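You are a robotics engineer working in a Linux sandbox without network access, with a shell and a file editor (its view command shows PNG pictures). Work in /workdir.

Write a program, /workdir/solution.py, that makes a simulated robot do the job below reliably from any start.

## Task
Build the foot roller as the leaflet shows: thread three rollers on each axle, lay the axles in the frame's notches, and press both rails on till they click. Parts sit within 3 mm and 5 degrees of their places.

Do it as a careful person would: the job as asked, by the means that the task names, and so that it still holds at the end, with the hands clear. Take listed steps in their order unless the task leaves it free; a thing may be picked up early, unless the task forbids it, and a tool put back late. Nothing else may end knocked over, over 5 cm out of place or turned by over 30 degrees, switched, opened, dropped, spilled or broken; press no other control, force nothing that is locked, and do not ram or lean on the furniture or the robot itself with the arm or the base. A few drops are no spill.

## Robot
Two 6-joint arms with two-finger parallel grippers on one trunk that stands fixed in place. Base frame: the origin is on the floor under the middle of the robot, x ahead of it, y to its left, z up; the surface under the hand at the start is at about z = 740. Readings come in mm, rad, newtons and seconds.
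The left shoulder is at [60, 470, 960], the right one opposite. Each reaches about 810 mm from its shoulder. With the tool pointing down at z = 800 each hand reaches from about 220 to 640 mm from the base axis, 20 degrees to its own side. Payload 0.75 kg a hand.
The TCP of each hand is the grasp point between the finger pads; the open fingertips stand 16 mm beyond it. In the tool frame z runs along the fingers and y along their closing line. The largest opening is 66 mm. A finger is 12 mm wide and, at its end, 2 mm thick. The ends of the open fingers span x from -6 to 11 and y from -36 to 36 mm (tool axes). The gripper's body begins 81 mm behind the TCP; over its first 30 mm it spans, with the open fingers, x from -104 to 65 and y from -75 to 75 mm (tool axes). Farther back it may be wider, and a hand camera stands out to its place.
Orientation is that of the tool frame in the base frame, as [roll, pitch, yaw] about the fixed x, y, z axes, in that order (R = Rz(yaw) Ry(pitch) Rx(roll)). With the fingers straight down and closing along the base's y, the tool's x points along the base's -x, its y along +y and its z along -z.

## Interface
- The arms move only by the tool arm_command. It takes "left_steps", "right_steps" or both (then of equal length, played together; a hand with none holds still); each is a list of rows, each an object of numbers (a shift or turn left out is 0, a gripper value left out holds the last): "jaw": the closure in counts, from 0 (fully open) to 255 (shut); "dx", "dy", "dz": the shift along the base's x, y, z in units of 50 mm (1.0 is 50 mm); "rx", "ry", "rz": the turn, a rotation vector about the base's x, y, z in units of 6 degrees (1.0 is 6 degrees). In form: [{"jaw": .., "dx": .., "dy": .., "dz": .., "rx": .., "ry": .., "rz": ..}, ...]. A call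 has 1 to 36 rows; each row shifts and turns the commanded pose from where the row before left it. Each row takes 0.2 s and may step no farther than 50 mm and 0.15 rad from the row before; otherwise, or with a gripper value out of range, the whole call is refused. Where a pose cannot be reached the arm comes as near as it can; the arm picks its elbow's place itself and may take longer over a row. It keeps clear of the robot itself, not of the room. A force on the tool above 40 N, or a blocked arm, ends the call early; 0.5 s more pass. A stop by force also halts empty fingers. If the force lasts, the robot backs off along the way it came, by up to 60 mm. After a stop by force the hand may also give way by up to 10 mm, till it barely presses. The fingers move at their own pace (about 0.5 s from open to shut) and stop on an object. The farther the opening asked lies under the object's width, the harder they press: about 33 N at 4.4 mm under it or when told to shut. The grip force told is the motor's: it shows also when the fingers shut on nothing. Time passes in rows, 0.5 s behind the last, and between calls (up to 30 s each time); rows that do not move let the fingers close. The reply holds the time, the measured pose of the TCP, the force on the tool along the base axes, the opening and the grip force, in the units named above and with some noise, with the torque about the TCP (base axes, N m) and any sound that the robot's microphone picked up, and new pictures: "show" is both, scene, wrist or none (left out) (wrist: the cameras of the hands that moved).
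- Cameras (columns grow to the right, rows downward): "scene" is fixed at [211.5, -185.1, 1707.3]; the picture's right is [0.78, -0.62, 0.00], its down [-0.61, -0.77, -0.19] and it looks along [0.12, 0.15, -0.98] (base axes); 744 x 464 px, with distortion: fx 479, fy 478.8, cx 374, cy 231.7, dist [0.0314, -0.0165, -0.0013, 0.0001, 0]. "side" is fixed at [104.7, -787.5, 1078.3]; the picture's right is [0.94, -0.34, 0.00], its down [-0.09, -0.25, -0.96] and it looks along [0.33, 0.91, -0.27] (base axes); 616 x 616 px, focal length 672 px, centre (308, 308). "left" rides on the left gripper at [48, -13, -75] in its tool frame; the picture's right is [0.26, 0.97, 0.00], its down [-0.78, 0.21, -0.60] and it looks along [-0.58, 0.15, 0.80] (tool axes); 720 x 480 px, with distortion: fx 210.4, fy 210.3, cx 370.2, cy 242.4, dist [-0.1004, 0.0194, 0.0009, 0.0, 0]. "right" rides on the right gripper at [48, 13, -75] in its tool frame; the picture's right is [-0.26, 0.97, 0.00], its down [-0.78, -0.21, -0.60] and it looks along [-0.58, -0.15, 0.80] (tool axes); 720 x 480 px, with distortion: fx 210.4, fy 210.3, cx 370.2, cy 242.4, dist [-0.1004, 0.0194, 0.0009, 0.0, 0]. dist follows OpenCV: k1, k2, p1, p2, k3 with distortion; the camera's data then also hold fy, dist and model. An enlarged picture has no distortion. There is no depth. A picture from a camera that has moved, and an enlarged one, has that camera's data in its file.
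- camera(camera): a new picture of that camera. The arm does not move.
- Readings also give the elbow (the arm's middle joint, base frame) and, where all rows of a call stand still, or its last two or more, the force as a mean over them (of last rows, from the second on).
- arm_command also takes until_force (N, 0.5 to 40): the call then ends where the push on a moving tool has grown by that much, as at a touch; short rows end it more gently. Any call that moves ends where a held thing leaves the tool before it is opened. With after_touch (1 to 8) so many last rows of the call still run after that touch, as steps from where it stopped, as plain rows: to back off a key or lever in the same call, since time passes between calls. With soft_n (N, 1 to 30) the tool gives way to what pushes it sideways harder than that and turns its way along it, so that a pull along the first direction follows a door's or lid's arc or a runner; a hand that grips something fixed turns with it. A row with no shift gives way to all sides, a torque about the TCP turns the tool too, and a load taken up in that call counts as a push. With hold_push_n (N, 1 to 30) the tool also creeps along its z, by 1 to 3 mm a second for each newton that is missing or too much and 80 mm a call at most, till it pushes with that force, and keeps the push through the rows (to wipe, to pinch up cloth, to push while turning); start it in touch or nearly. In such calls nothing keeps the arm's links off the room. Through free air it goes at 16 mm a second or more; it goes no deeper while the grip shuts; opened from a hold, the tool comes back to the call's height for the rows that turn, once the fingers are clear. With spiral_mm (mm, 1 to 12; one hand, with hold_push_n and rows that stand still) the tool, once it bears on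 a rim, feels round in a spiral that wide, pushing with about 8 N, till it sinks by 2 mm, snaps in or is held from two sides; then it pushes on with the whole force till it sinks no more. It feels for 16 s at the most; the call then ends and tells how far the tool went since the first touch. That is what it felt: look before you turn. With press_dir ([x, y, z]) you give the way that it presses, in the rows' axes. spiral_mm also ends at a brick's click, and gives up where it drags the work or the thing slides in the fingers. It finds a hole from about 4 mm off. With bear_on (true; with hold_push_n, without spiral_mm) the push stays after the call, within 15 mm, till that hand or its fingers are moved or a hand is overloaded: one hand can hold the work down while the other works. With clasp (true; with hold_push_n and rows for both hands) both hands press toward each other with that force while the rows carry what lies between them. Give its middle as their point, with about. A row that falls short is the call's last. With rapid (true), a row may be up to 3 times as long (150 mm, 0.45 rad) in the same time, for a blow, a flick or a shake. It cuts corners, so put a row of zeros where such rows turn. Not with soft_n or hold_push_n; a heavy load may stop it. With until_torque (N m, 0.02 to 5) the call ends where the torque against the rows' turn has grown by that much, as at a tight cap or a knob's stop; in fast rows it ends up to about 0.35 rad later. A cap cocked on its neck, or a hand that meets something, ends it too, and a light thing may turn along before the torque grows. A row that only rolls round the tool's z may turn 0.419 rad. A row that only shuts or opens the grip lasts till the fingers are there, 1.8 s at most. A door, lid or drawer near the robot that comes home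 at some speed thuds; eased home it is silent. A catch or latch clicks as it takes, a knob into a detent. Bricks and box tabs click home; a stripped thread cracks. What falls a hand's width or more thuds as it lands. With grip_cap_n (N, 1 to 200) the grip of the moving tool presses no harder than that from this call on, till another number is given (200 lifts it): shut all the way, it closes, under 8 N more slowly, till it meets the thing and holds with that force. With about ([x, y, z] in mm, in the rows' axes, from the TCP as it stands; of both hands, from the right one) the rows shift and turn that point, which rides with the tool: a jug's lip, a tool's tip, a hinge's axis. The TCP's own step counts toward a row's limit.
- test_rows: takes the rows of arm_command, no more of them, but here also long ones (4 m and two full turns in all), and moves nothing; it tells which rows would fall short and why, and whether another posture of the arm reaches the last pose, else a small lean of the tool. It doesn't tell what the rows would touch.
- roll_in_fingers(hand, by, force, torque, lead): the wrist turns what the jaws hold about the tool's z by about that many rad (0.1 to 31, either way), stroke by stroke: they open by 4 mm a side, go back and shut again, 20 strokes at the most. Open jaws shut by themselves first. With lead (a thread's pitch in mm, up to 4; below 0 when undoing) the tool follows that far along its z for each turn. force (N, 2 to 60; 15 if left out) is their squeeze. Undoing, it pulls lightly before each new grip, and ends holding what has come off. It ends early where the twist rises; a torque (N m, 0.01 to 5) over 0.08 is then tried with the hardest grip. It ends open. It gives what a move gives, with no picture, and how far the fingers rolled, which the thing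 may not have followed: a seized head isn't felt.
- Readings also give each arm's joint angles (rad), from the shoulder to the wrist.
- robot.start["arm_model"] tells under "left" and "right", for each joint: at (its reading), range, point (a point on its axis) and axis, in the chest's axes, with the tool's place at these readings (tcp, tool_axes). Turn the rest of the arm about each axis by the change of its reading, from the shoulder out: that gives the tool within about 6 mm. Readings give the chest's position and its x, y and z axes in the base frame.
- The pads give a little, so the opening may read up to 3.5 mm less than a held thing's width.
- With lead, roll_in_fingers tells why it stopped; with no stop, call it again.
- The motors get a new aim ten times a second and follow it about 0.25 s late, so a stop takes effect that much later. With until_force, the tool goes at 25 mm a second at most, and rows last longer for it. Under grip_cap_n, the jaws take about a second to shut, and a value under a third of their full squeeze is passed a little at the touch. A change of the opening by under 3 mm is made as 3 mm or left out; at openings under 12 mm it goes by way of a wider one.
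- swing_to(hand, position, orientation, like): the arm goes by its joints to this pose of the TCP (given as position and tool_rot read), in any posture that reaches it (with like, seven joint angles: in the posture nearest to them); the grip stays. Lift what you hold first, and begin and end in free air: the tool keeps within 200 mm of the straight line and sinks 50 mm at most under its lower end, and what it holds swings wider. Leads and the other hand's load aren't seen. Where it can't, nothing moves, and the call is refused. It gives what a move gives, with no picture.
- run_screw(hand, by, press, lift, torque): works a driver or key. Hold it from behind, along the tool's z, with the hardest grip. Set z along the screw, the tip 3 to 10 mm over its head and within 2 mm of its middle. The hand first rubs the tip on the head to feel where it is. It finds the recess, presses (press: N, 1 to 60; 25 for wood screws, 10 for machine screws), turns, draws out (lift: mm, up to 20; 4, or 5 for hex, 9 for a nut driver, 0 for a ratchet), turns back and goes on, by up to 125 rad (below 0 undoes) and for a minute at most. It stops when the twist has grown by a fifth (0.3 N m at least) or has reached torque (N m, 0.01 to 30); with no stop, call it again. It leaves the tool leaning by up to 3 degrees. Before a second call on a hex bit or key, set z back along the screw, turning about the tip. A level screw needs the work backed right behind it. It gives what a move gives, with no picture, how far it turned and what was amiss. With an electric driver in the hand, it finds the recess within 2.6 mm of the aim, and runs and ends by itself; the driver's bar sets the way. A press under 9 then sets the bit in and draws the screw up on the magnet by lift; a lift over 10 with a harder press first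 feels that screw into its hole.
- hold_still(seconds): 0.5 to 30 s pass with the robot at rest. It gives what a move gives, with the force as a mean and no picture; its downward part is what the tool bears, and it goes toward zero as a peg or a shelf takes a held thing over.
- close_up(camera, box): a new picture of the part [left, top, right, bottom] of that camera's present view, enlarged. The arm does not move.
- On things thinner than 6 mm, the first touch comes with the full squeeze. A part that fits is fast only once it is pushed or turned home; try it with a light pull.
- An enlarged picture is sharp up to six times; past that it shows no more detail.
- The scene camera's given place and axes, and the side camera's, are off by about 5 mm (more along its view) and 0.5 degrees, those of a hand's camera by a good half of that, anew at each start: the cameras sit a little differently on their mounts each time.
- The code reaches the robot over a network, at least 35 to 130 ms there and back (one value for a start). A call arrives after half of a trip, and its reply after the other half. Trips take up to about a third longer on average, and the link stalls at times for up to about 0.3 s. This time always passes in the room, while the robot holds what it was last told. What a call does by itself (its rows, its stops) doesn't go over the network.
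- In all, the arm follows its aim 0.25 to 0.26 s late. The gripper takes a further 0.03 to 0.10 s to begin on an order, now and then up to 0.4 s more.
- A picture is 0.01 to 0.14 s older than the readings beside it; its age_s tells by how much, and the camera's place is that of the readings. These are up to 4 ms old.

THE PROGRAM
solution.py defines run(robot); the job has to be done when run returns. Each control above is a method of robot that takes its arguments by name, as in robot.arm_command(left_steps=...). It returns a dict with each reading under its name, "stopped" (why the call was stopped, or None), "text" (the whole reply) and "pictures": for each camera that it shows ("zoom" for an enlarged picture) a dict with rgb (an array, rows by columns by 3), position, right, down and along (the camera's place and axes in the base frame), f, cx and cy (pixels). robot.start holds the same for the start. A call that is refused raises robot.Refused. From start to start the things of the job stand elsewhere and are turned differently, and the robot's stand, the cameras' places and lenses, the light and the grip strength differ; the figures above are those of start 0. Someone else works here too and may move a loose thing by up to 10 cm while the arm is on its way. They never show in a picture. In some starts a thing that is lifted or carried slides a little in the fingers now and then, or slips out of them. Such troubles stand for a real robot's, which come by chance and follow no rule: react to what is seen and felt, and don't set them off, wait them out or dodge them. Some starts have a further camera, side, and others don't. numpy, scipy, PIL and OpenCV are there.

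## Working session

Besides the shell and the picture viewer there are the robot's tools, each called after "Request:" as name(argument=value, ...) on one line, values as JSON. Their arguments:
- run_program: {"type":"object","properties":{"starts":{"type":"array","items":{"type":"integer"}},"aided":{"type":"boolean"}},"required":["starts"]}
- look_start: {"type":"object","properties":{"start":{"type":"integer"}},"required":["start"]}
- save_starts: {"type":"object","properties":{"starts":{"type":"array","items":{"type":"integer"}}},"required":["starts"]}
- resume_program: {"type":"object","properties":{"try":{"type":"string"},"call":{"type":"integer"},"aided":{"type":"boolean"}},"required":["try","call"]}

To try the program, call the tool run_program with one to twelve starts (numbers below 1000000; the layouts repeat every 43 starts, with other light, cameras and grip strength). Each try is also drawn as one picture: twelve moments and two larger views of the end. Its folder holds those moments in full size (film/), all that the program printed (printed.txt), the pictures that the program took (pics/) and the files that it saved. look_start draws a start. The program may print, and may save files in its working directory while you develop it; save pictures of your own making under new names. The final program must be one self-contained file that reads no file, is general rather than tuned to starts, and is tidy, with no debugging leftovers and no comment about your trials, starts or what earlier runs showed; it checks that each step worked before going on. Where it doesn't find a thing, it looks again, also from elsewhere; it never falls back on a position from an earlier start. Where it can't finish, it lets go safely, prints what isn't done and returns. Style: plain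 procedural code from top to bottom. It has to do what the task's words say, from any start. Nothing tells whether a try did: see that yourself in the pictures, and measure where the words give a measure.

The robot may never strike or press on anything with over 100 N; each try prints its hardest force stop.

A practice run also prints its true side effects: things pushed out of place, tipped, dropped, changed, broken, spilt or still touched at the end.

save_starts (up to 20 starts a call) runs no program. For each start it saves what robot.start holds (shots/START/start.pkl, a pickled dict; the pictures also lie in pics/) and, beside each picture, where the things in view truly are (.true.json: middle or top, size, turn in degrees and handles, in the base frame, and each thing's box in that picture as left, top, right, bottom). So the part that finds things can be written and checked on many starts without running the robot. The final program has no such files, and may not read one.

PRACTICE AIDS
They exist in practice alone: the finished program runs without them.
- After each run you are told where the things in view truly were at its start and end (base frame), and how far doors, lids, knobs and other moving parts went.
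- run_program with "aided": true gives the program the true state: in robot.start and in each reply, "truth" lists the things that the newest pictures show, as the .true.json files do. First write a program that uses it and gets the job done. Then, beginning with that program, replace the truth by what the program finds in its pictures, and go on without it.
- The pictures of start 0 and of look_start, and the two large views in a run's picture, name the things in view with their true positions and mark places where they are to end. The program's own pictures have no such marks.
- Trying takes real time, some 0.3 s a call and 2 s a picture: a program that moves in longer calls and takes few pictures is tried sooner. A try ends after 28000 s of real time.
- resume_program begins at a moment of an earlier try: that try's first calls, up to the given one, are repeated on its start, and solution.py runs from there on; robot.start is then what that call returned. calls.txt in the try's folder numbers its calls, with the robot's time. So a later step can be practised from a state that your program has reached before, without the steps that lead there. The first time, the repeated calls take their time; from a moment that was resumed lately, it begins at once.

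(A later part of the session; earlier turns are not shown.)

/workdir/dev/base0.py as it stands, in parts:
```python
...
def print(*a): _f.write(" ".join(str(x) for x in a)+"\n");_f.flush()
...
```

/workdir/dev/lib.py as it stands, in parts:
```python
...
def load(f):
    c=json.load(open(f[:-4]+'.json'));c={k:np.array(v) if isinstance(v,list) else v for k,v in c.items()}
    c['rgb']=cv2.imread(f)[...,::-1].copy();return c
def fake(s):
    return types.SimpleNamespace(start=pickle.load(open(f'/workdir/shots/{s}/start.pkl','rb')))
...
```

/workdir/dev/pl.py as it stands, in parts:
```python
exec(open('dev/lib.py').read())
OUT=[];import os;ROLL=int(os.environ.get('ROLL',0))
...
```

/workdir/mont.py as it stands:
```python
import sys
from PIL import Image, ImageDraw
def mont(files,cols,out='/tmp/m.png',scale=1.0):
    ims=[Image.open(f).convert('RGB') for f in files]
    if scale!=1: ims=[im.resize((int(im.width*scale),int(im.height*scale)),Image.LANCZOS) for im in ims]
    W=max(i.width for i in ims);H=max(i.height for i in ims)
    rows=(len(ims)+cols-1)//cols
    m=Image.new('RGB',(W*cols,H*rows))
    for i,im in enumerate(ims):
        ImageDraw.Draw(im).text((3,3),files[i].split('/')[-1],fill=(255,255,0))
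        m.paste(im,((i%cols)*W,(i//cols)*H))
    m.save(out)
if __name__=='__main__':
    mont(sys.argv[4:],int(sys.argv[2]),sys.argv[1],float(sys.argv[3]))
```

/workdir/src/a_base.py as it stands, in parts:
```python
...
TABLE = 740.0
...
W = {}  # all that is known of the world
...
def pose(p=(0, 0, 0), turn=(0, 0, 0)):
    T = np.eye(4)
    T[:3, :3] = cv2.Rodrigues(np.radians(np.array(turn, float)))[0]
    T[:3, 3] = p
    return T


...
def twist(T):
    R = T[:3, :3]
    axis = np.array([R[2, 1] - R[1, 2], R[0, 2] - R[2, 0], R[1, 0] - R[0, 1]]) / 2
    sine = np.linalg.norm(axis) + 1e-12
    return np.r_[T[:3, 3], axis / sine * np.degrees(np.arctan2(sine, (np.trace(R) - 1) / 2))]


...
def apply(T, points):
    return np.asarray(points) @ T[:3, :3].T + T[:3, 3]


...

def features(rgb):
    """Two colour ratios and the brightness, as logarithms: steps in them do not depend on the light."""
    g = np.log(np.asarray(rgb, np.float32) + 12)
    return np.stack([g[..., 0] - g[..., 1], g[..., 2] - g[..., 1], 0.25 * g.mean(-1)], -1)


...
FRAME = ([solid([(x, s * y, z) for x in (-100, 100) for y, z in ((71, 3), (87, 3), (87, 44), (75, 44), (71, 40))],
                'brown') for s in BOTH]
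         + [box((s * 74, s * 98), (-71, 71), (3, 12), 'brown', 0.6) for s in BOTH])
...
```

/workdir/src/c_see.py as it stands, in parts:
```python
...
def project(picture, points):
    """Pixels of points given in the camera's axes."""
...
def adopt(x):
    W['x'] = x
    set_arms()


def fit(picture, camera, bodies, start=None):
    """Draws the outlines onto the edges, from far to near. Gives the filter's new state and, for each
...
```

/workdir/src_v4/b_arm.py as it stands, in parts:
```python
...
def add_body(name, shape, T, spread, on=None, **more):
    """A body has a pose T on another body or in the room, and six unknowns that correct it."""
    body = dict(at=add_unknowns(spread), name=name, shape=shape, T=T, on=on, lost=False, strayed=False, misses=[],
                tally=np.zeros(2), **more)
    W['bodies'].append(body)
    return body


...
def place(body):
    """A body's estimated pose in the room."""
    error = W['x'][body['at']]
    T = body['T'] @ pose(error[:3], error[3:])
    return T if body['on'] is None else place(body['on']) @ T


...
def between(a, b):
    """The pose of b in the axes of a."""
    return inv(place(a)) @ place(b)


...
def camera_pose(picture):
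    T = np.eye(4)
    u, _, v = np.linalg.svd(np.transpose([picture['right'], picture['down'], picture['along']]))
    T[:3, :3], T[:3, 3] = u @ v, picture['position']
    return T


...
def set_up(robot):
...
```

Request:
run_program(starts=[1291,1337,1384,1430,1475,1523])

```text
start 1291: the program ran to its end; ended at 954 s after 756 calls; force stops 0; side effects: none; picture: runs/036_start1291/film.png
truly, at the start (base frame, mm): roller frame middle [465.0, -80.0, 766.0], turned -90.0 degrees; roller axle middle [420.0, -231.0, 762.0], turned -90.0 degrees; ribbed roller middle [352.0, 225.0, 768.0], turned -90.0 degrees; knobbly roller middle [352.0, 155.0, 768.0], turned -90.0 degrees; ribbed roller middle [430.0, 225.0, 768.0], turned -90.0 degrees; roller axle middle [420.0, -271.0, 762.0], turned -90.0 degrees; knobbly roller middle [430.0, 155.0, 768.0], turned -90.0 degrees; smooth roller middle [508.0, 225.0, 768.0], turned -90.0 degrees; knobbly roller middle [430.0, 85.0, 768.0], turned -90.0 degrees; roller axle middle [420.0, -307.0, 762.0], turned -90.0 degrees; ribbed roller middle [508.0, 155.0, 768.0], turned -90.0 degrees; knobbly roller middle [508.0, 85.0, 768.0], turned -90.0 degrees; ribbed roller middle [352.0, 85.0, 768.0], turned -90.0 degrees; keeper rail middle [286.0, -113.0, 747.0], turned -99.0 degrees; keeper rail middle [349.0, -174.0, 747.0], turned 85.0 degrees
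truly, at the end (base frame, mm): roller frame middle [438.0, -98.0, 766.0], turned -90.0 degrees; roller axle middle [439.0, -98.0, 779.0], turned 90.0 degrees; ribbed roller middle [393.0, -154.0, 778.0], turned -90.0 degrees; knobbly roller middle [438.0, -43.0, 778.0], turned -90.0 degrees; ribbed roller middle [485.0, -43.0, 778.0], turned -90.0 degrees; roller axle middle [438.0, -154.0, 779.0], turned -90.0 degrees; knobbly roller middle [439.0, -154.0, 778.0], turned -90.0 degrees; smooth roller middle [439.0, -98.0, 778.0], turned -90.0 degrees; knobbly roller middle [393.0, -99.0, 778.0], turned -90.0 degrees; roller axle middle [439.0, -43.0, 779.0], turned -90.0 degrees; ribbed roller middle [485.0, -153.0, 778.0], turned -90.0 degrees; knobbly roller middle [485.0, -98.0, 778.0], turned -90.0 degrees; ribbed roller middle [391.0, -43.0, 778.0], turned -90.0 degrees; keeper rail middle [517.0, -98.0, 792.0], turned -90.0 degrees; keeper rail middle [359.0, -99.0, 792.0], turned 90.0 degrees; star knob middle [335.0, -495.0, 750.0], turned 90.0 degrees
Trouble: the axle missed a bore
The foot roller is built.

start 1337: the program ran to its end; ended at 969 s after 751 calls; force stops 0; side effects: none; picture: runs/036_start1337/film.png
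truly, at the start (base frame, mm): roller frame middle [501.0, 26.0, 766.0], turned -92.0 degrees; roller axle middle [470.0, -131.0, 762.0], turned -90.0 degrees; ribbed roller middle [402.0, 325.0, 768.0], turned -90.0 degrees; knobbly roller middle [402.0, 255.0, 768.0], turned -90.0 degrees; ribbed roller middle [480.0, 325.0, 768.0], turned -90.0 degrees; roller axle middle [470.0, -170.0, 762.0], turned -90.0 degrees; knobbly roller middle [480.0, 255.0, 768.0], turned -90.0 degrees; smooth roller middle [558.0, 325.0, 768.0], turned -90.0 degrees; knobbly roller middle [480.0, 185.0, 768.0], turned -90.0 degrees; roller axle middle [470.0, -207.0, 762.0], turned -90.0 degrees; ribbed roller middle [558.0, 255.0, 768.0], turned -90.0 degrees; knobbly roller middle [558.0, 185.0, 768.0], turned -90.0 degrees; ribbed roller middle [402.0, 185.0, 768.0], turned -90.0 degrees; keeper rail middle [302.0, 136.0, 747.0], turned -97.0 degrees; keeper rail middle [367.0, 14.0, 747.0], turned -78.0 degrees; star knob middle [385.0, -395.0, 750.0], turned 90.0 degrees
truly, at the end (base frame, mm): roller frame middle [446.0, 50.0, 766.0], turned -91.0 degrees; roller axle middle [447.0, 50.0, 779.0], turned -91.0 degrees; ribbed roller middle [399.0, -5.0, 778.0], turned -91.0 degrees; knobbly roller middle [446.0, 104.0, 778.0], turned -90.0 degrees; ribbed roller middle [492.0, 103.0, 778.0], turned -90.0 degrees; roller axle middle [447.0, -5.0, 779.0], turned -91.0 degrees; knobbly roller middle [446.0, -5.0, 778.0], turned -91.0 degrees; smooth roller middle [445.0, 49.0, 778.0], turned -91.0 degrees; knobbly roller middle [399.0, 50.0, 778.0], turned -91.0 degrees; roller axle middle [448.0, 104.0, 779.0], turned 89.0 degrees; ribbed roller middle [492.0, -6.0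, 778.0], turned -91.0 degrees; knobbly roller middle [492.0, 49.0, 778.0], turned -91.0 degrees; ribbed roller middle [400.0, 104.0, 778.0], turned -90.0 degrees; keeper rail middle [525.0, 49.0, 792.0], turned -91.0 degrees; keeper rail middle [367.0, 50.0, 792.0], turned -91.0 degrees; stack weight middle [360.0, -530.0, 746.0], turned -87.0 degrees
The foot roller is built.

start 1384: the program ran to its end; ended at 1012 s after 766 calls; force stops 0; side effects: none; picture: runs/036_start1384/film.png
truly, at the start (base frame, mm): roller frame middle [516.0, -48.0, 766.0], turned -92.0 degrees; roller axle middle [470.0, -181.0, 762.0], turned -90.0 degrees; ribbed roller middle [402.0, 275.0, 768.0], turned -90.0 degrees; knobbly roller middle [402.0, 205.0, 768.0], turned -90.0 degrees; ribbed roller middle [480.0, 275.0, 768.0], turned -90.0 degrees; roller axle middle [470.0, -221.0, 762.0], turned -90.0 degrees; knobbly roller middle [480.0, 205.0, 768.0], turned -90.0 degrees; smooth roller middle [558.0, 275.0, 768.0], turned -90.0 degrees; knobbly roller middle [480.0, 135.0, 768.0], turned -90.0 degrees; roller axle middle [470.0, -257.0, 762.0], turned -90.0 degrees; ribbed roller middle [558.0, 205.0, 768.0], turned -90.0 degrees; knobbly roller middle [558.0, 135.0, 768.0], turned -90.0 degrees; ribbed roller middle [402.0, 135.0, 768.0], turned -90.0 degrees; keeper rail middle [326.0, 11.0, 747.0], turned -87.0 degrees; keeper rail middle [386.0, -41.0, 747.0], turned -90.0 degrees; star knob middle [385.0, -445.0, 750.0], turned 90.0 degrees
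truly, at the end (base frame, mm): roller frame middle [463.0, -58.0, 766.0], turned -94.0 degrees; roller axle middle [464.0, -58.0, 779.0], turned -94.0 degrees; ribbed roller middle [413.0, -110.0, 778.0], turned -94.0 degrees; knobbly roller middle [467.0, -3.0, 778.0], turned -94.0 degrees; ribbed roller middle [513.0, -7.0, 778.0], turned -94.0 degrees; roller axle middle [459.0, -113.0, 779.0], turned -94.0 degrees; knobbly roller middle [459.0, -113.0, 778.0], turned -94.0 degrees; smooth roller middle [463.0, -58.0, 778.0], turned -94.0 degrees; knobbly roller middle [416.0, -54.0, 778.0], turned -94.0 degrees; roller axle middle [466.0, -3.0, 779.0], turned -94.0 degrees; ribbed roller middle [505.0, -117.0, 778.0], turned -94.0 degrees; knobbly roller middle [509.0, -61.0, 778.0], turned -94.0 degrees; ribbed roller middle [421.0, 0.0, 778.0], turned -94.0 degrees; keeper rail middle [542.0, -64.0, 792.0], turned -94.0 degrees; keeper rail middle [384.0, -52.0, 792.0], turned -94.0 degrees; star knob middle [385.0, -445.0, 750.0], turned 90.0 degrees
The foot roller is built.

start 1430: the program ran to its end; ended at 961 s after 759 calls; force stops 0; side effects: none; picture: runs/036_start1430/film.png
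truly, at the start (base frame, mm): roller frame middle [465.0, -80.0, 766.0], turned -90.0 degrees; roller axle middle [420.0, -231.0, 762.0], turned -90.0 degrees; ribbed roller middle [352.0, 225.0, 768.0], turned -90.0 degrees; knobbly roller middle [352.0, 155.0, 768.0], turned -90.0 degrees; ribbed roller middle [430.0, 225.0, 768.0], turned -90.0 degrees; roller axle middle [420.0, -271.0, 762.0], turned -90.0 degrees; knobbly roller middle [430.0, 155.0, 768.0], turned -90.0 degrees; smooth roller middle [508.0, 225.0, 768.0], turned -90.0 degrees; knobbly roller middle [430.0, 85.0, 768.0], turned -90.0 degrees; roller axle middle [420.0, -307.0, 762.0], turned -90.0 degrees; ribbed roller middle [508.0, 155.0, 768.0], turned -90.0 degrees; knobbly roller middle [508.0, 85.0, 768.0], turned -90.0 degrees; ribbed roller middle [352.0, 85.0, 768.0], turned -90.0 degrees; keeper rail middle [263.0, -219.0, 747.0], turned -113.0 degrees; keeper rail middle [375.0, 43.0, 747.0], turned 180.0 degrees; leaflet middle [680.0, -65.0, 873.0], turned -87.0 degrees
truly, at the end (base frame, mm): roller frame middle [435.0, -98.0, 766.0], turned -88.0 degrees; roller axle middle [436.0, -97.0, 779.0], turned -88.0 degrees; ribbed roller middle [391.0, -154.0, 778.0], turned -88.0 degrees; knobbly roller middle [433.0, -42.0, 778.0], turned -88.0 degrees; ribbed roller middle [480.0, -41.0, 778.0], turned -88.0 degrees; roller axle middle [436.0, -152.0, 779.0], turned -88.0 degrees; knobbly roller middle [438.0, -152.0, 778.0], turned -88.0 degrees; smooth roller middle [436.0, -97.0, 778.0], turned -88.0 degrees; knobbly roller middle [389.0, -99.0, 778.0], turned -88.0 degrees; roller axle middle [433.0, -42.0, 779.0], turned -88.0 degrees; ribbed roller middle [484.0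, -150.0, 778.0], turned -88.0 degrees; knobbly roller middle [482.0, -96.0, 778.0], turned -88.0 degrees; ribbed roller middle [387.0, -44.0, 778.0], turned -88.0 degrees; keeper rail middle [514.0, -95.0, 792.0], turned -88.0 degrees; keeper rail middle [356.0, -101.0, 792.0], turned -88.0 degrees; star knob middle [335.0, -495.0, 750.0], turned 90.0 degrees
The foot roller is built.

start 1475: the program ran to its end; ended at 966 s after 768 calls; force stops 0; side effects: none; picture: runs/036_start1475/film.png
truly, at the start (base frame, mm): roller frame middle [497.0, -47.0, 766.0], turned -88.0 degrees; roller axle middle [470.0, -181.0, 762.0], turned -90.0 degrees; ribbed roller middle [402.0, 275.0, 768.0], turned -90.0 degrees; knobbly roller middle [402.0, 205.0, 768.0], turned -90.0 degrees; ribbed roller middle [480.0, 275.0, 768.0], turned -90.0 degrees; roller axle middle [470.0, -221.0, 762.0], turned -90.0 degrees; knobbly roller middle [480.0, 205.0, 768.0], turned -90.0 degrees; smooth roller middle [558.0, 275.0, 768.0], turned -90.0 degrees; knobbly roller middle [480.0, 135.0, 768.0], turned -90.0 degrees; roller axle middle [470.0, -257.0, 762.0], turned -90.0 degrees; ribbed roller middle [558.0, 205.0, 768.0], turned -90.0 degrees; knobbly roller middle [558.0, 135.0, 768.0], turned -90.0 degrees; ribbed roller middle [402.0, 135.0, 768.0], turned -90.0 degrees; keeper rail middle [309.0, -48.0, 747.0], turned -76.0 degrees; keeper rail middle [373.0, -28.0, 747.0], turned -90.0 degrees; star knob middle [385.0, -445.0, 750.0], turned 90.0 degrees
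truly, at the end (base frame, mm): roller frame middle [461.0, -55.0, 766.0], turned -90.0 degrees; roller axle middle [461.0, -55.0, 779.0], turned -90.0 degrees; ribbed roller middle [416.0, -111.0, 778.0], turned -89.0 degrees; knobbly roller middle [462.0, 0.0, 778.0], turned -90.0 degrees; ribbed roller middle [508.0, 0.0, 778.0], turned -90.0 degrees; roller axle middle [460.0, -110.0, 779.0], turned -89.0 degrees; knobbly roller middle [463.0, -110.0, 778.0], turned -89.0 degrees; smooth roller middle [462.0, -55.0, 778.0], turned -90.0 degrees; knobbly roller middle [416.0, -55.0, 778.0], turned -90.0 degrees; roller axle middle [462.0, 0.0, 779.0], turned -90.0 degrees; ribbed roller middle [509.0, -110.0, 778.0], turned -89.0 degrees; knobbly roller middle [508.0, -55.0, 778.0], turned -90.0 degrees; ribbed roller middle [416.0, -1.0, 778.0], turned -90.0 degrees; keeper rail middle [540.0, -55.0, 792.0], turned -90.0 degrees; keeper rail middle [382.0, -56.0, 792.0], turned -90.0 degrees; star knob middle [385.0, -445.0, 750.0], turned 90.0 degrees
The foot roller is built.

start 1523: the program ran to its end; ended at 1061 s after 822 calls; force stops 0; side effects: none; picture: runs/036_start1523/film.png
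truly, at the start (base frame, mm): roller frame middle [494.0, -40.0, 766.0], turned -87.0 degrees; roller axle middle [470.0, -181.0, 762.0], turned -90.0 degrees; ribbed roller middle [402.0, 275.0, 768.0], turned -90.0 degrees; knobbly roller middle [402.0, 205.0, 768.0], turned -90.0 degrees; ribbed roller middle [480.0, 275.0, 768.0], turned -90.0 degrees; roller axle middle [470.0, -221.0, 762.0], turned -90.0 degrees; knobbly roller middle [480.0, 205.0, 768.0], turned -90.0 degrees; smooth roller middle [558.0, 275.0, 768.0], turned -90.0 degrees; knobbly roller middle [480.0, 135.0, 768.0], turned -90.0 degrees; roller axle middle [470.0, -257.0, 762.0], turned -90.0 degrees; ribbed roller middle [558.0, 205.0, 768.0], turned -90.0 degrees; knobbly roller middle [558.0, 135.0, 768.0], turned -90.0 degrees; ribbed roller middle [402.0, 135.0, 768.0], turned -90.0 degrees; keeper rail middle [306.0, 110.0, 747.0], turned 107.0 degrees; keeper rail middle [372.0, -30.0, 747.0], turned -88.0 degrees; scrap tray middle [490.0, 430.0, 755.0], turned -88.0 degrees
truly, at the end (base frame, mm): roller frame middle [400.0, -63.0, 766.0], turned -89.0 degrees; roller axle middle [402.0, -63.0, 779.0], turned 91.0 degrees; ribbed roller middle [354.0, -119.0, 778.0], turned -88.0 degrees; knobbly roller middle [400.0, -7.0, 778.0], turned -89.0 degrees; ribbed roller middle [446.0, -6.0, 778.0], turned -89.0 degrees; roller axle middle [404.0, -118.0, 779.0], turned 91.0 degrees; knobbly roller middle [402.0, -118.0, 778.0], turned -89.0 degrees; smooth roller middle [401.0, -63.0, 778.0], turned -89.0 degrees; knobbly roller middle [355.0, -64.0, 778.0], turned -89.0 degrees; roller axle middle [400.0, -7.0, 779.0], turned 91.0 degrees; ribbed roller middle [449.0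, -116.0, 778.0], turned -89.0 degrees; knobbly roller middle [447.0, -62.0, 778.0], turned -89.0 degrees; ribbed roller middle [354.0, -8.0, 778.0], turned -89.0 degrees; keeper rail middle [479.0, -61.0, 792.0], turned 91.0 degrees; keeper rail middle [321.0, -65.0, 792.0], turned -89.0 degrees; star knob middle [385.0, -445.0, 750.0], turned 90.0 degrees
Trouble: the rail slipped out of the fingers
Trouble: the rail is no longer where it was
The foot roller is built.
```

```bash
cd /workdir && md5sum solution.py runs/036_start1523/solution.py && cp solution.py final_v1.py && cat > dev/fin.py <<'E'
# end states as told by run_program: start | frame x y turn | kind x y ... ; all heights and turns read by eye
import sys,numpy as np
for line in open(sys.argv[1]):
    if not line.strip(): continue
    n,f,rest=line.split('|');fx,fy,t=map(float,f.split());t=np.radians(t)
    R=np.array([[np.cos(t),np.sin(t)],[-np.sin(t),np.cos(t)]]);w=rest.split();worst={};slots=set()
    for k,x,y in zip(w[::3],w[1::3],w[2::3]):
        p=R@(float(x)-fx,float(y)-fy)
        S=dict(a=[(-55,0),(0,0),(55,0)],r=[(i,j) for i in(-55,55) for j in(-46.5,46.5)],k=[(-55,0),(55,0),(0,-46.5),(0,46.5)],s=[(0,0)],l=[(0,-79),(0,79)])[k]
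        d=np.linalg.norm(np.array(S)-p,axis=1);slots.add((k,d.argmin()));worst[k]=max(worst.get(k,0),d.min())
    print(n,len(slots),'of 14 places;',' '.join('%s %.1f'%i for i in worst.items()))
E
cat > /tmp/ends.txt <<'E'
1291|438 -98 -90|a 439 -98 r 393 -154 k 438 -43 r 485 -43 a 438 -154 k 439 -154 s 439 -98 k 393 -99 a 439 -43 r 485 -153 k 485 -98 r 391 -43 l 517 -98 l 359 -99
1337|446 50 -91|a 447 50 r 399 -5 k 446 104 r 492 103 a 447 -5 k 446 -5 s 445 49 k 399 50 a 448 104 r 492 -6 k 492 49 r 400 104 l 525 49 l 367 50
1384|463 -58 -94|a 464 -58 r 413 -110 k 467 -3 r 513 -7 a 459 -113 k 459 -113 s 463 -58 k 416 -54 a 466 -3 r 505 -117 k 509 -61 r 421 0 l 542 -64 l 384 -52
1430|435 -98 -88|a 436 -97 r 391 -154 k 433 -42 r 480 -41 a 436 -152 k 438 -152 s 436 -97 k 389 -99 a 433 -42 r 484 -150 k 482 -96 r 387 -44 l 514 -95 l 356 -101
1475|461 -55 -90|a 461 -55 r 416 -111 k 462 0 r 508 0 a 460 -110 k 463 -110 s 462 -55 k 416 -55 a 462 0 r 509 -110 k 508 -55 r 416 -1 l 540 -55 l 382 -56
1523|400 -63 -89|a 402 -63 r 354 -119 k 400 -7 r 446 -6 a 404 -118 k 402 -118 s 401 -63 k 355 -64 a 400 -7 r 449 -116 k 447 -62 r 354 -8 l 479 -61 l 321 -65
E
python3 dev/fin.py /tmp/ends.txt
```

```text
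d1d85459b0027292918f62f2697ef687  solution.py
d1d85459b0027292918f62f2697ef687  runs/036_start1523/solution.py
1291 14 of 14 places; a 1.0 r 1.8 k 1.8 s 1.0 l 1.0
1337 14 of 14 places; a 2.0 r 1.9 k 1.4 s 1.4 l 1.4
1384 14 of 14 places; a 1.0 r 1.0 k 1.0 s 0.0 l 0.5
1430 14 of 14 places; a 1.4 r 1.5 k 1.4 s 1.4 l 0.2
1475 14 of 14 places; a 1.0 r 1.8 k 2.0 s 1.0 l 1.0
1523 14 of 14 places; a 3.0 r 1.9 k 1.5 s 1.0 l 0.6
```

View /workdir/runs/036_start1523/film.png

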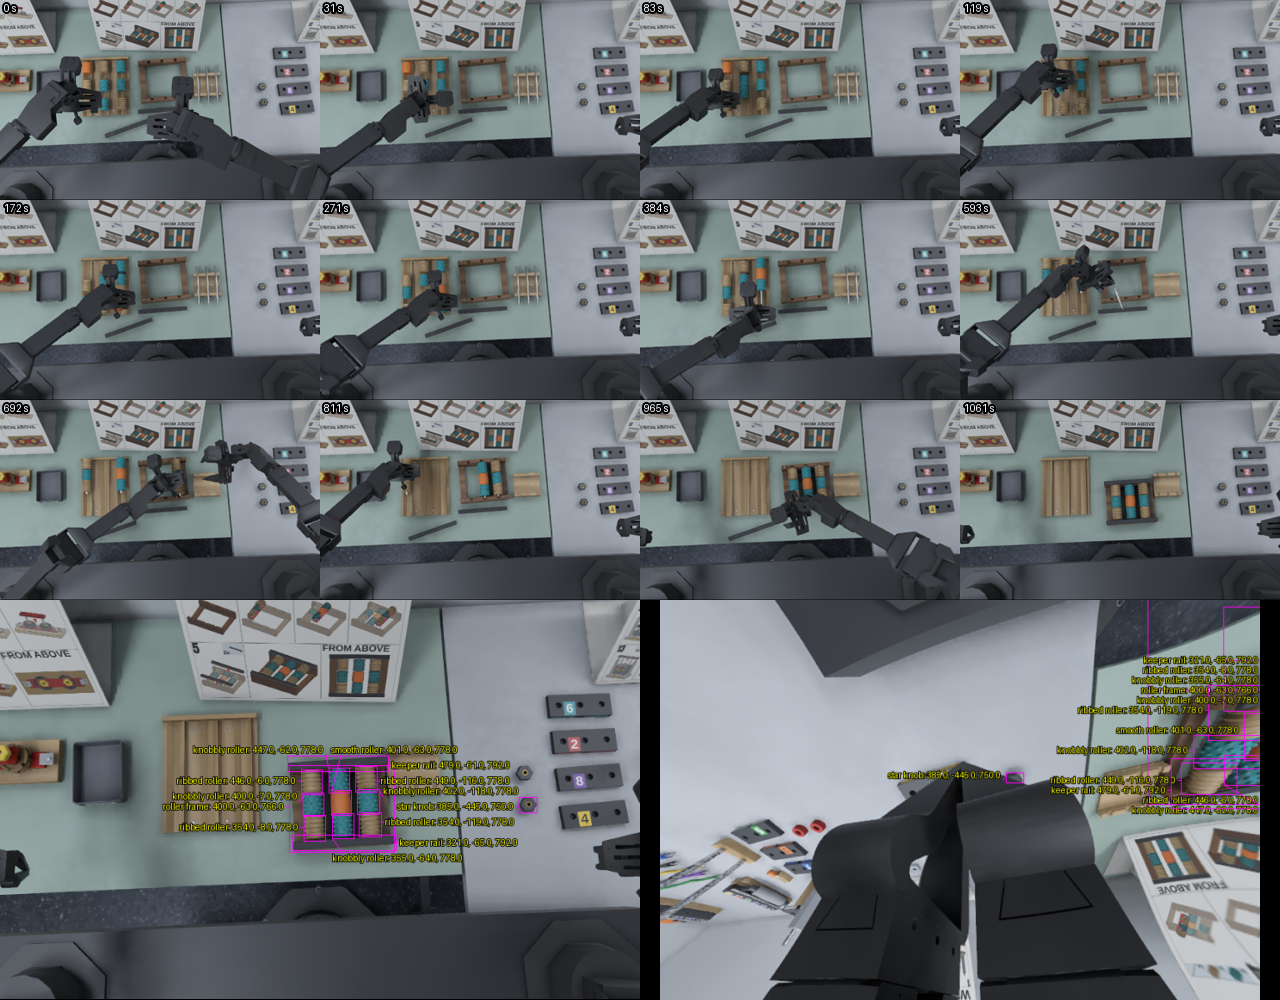

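```bash
cd /workdir && ls runs/036_start1523/pics | wc -l; ls runs/036_start1523/pics | grep zoom | grep png | tr '\n' ' ' | cut -c1-1500; grep -n close_up runs/036_start1523/calls.txt | tail -50 | awk '{printf "%s@%s ", $1,$2}'
```

```text
516
005_zoom.png 006_zoom.png 007_zoom.png 008_zoom.png 009_zoom.png 010_zoom.png 011_zoom.png 012_zoom.png 014_zoom.png 015_zoom.png 016_zoom.png 017_zoom.png 019_zoom.png 075_zoom.png 081_zoom.png 108_zoom.png 111_zoom.png 156_zoom.png 159_zoom.png 198_zoom.png 203_zoom.png 242_zoom.png 245_zoom.png 280_zoom.png 301_zoom.png 302_zoom.png 306_zoom.png 307_zoom.png 338_zoom.png 367_zoom.png 389_zoom.png 390_zoom.png 395_zoom.png 396_zoom.png 427_zoom.png 454_zoom.png 476_zoom.png 477_zoom.png 482_zoom.png 483_zoom.png 514_zoom.png 529_zoom.png 530_zoom.png 533_zoom.png 534_zoom.png 543_zoom.png 544_zoom.png 553_zoom.png 554_zoom.png 558_zoom.png 559_zoom.png 569_zoom.png 570_zoom.png 574_zoom.png 575_zoom.png 585_zoom.png 586_zoom.png 591_zoom.png 592_zoom.png 608_zoom.png 609_zoom.png 612_zoom.png 613_zoom.png 623_zoom.png 624_zoom.png 629_zoom.png 630_zoom.png 633_zoom.png 634_zoom.png 644_zoom.png 645_zoom.png 649_zoom.png 650_zoom.png 670_zoom.png 671_zoom.png 675_zoom.png 676_zoom.png 679_zoom.png 680_zoom.png 688_zoom.png 689_zoom.png 693_zoom.png 694_zoom.png 713_zoom.png 727_zoom.png 728_zoom.png 731_zoom.png 732_zoom.png 740_zoom.png 741_zoom.png 746_zoom.png 747_zoom.png 753_zoom.png 754_zoom.png 762_zoom.png 763_zoom.png 767_zoom.png 768_zoom.png 772_zoom.png 786_zoom.png 799_zoom.png 808_zoom.png 820_zoom.png 835_zoom.png 836_zoom.png 841_zoom.png 842_zoom.png 847_zoom.png 848_zoom.png 855_zoom.png 856_zoom.png 860_zoom.png 861_zoom.png 865_zoom.png 876_zoom.png 
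577:577@776.0 578:578@776.3 581:581@777.9 582:582@778.3 592:592@786.8 593:593@787.2 597:597@790.5 598:598@790.9 617:617@821.7 618:618@821.9 622:622@824.7 623:623@824.9 626:626@826.8 627:627@827.1 635:635@833.8 636:636@834.1 640:640@837.3 641:641@837.5 659:659@870.8 673:673@893.7 674:674@893.9 677:677@895.9 678:678@896.1 686:686@903.0 687:687@903.2 692:692@907.4 693:693@907.7 699:699@912.5 700:700@912.7 707:707@918.7 708:708@919.0 712:712@922.6 713:713@922.8 717:717@930.7 731:731@945.0 744:744@961.8 752:752@976.0 764:764@993.6 779:779@1017.5 780:780@1017.8 785:785@1021.6 786:786@1022.0 790:790@1025.0 791:791@1025.3 798:798@1031.1 799:799@1031.4 803:803@1034.9 804:804@1035.3 808:808@1043.7 819:819@1054.7 
```

```bash
cd /workdir && python3 mont.py /tmp/m.jpg 2 1.0 runs/036_start1523/pics/{591,592,693,694,808,835}_zoom.png
```

```text
(no output)
```

View /tmp/m.jpg

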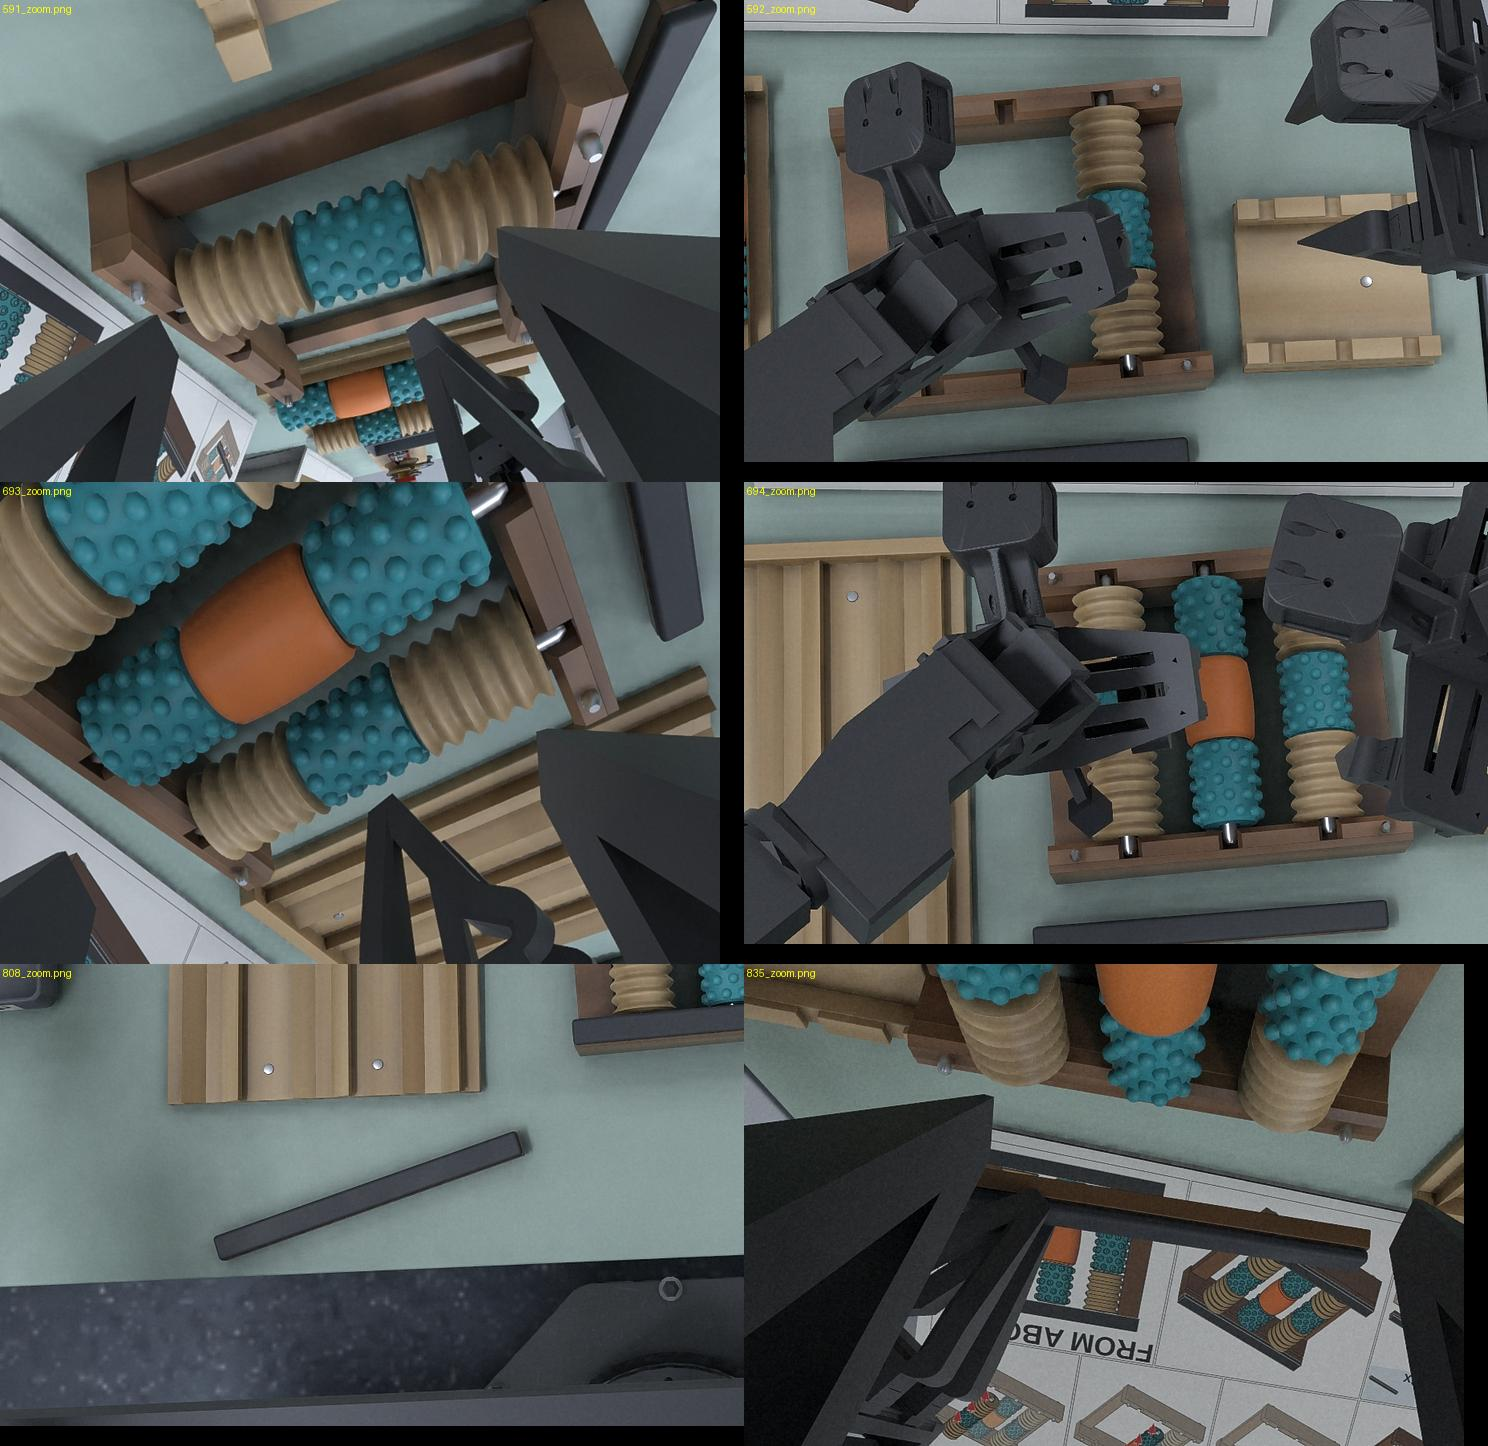

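```bash
cd /workdir && cat > dev/q8.py <<'E'
exec(open('dev/lib.py').read())
def rect(f,fx,fy,ft,z,name):
    set_up(fake(0));W['bodies'][:]=[];W['hands'][:]=[]
    c=load(f);c['features']=cv2.GaussianBlur(features(c['rgb']),(0,0),0.7)
    cam=add_body('scene',[],camera_pose(c),(1,1,1,.05,.05,.05),lens=c)
    fr=add_body('frame',FRAME,pose((fx,fy,TABLE),(0,0,ft)),(10,10,6,.5,.5,2))
    best=None
    for s in [None]+list(np.random.default_rng(0).normal(size=(25,len(W['x'])))):
        r=fit(c,cam,[fr],s)
        if best is None or r['tally'][0,1]>best['tally'][0,1]: best=r
    adopt(best['x']);print(best['tally'],twist(place(fr)))
    ims=[]
    for sgn in (1,-1):
        xs=np.arange(-70,70,.1);ys=sgn*np.arange(64,92,.1)
        g=np.dstack([*np.meshgrid(xs,ys),np.full((len(ys),len(xs)),z)])
        px=project(c,apply(between(cam,fr),g)).astype(np.float32)
        im=cv2.convertScaleAbs(cv2.remap(c['rgb'][...,::-1].copy(),px,None,cv2.INTER_CUBIC),alpha=1.8)
        for y in (71,75,80,83,87):
            for x in range(0,1400,100): cv2.line(im,(x,int((y-64)*10)),(x+15,int((y-64)*10)),(0,255,0),1)
            cv2.putText(im,str(y),(0,int((y-64)*10)),0,.5,(0,255,255))
        ims.append(im)
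    return np.vstack(ims)
d='runs/036_start1523/pics/'
cv2.imwrite('/tmp/m.jpg',np.vstack([rect(d+'592_zoom.png',494,-40,-87,44,''),rect(d+'694_zoom.png',494,-40,-87,44,'')]))
E
python3 dev/q8.py
```

```text
[[347. 231.]] [491.98 -33.14 744.37  -0.14   0.06 -87.13]
[[348. 163.]] [492.06 -32.99 744.19  -0.46   0.3  -87.13]
```

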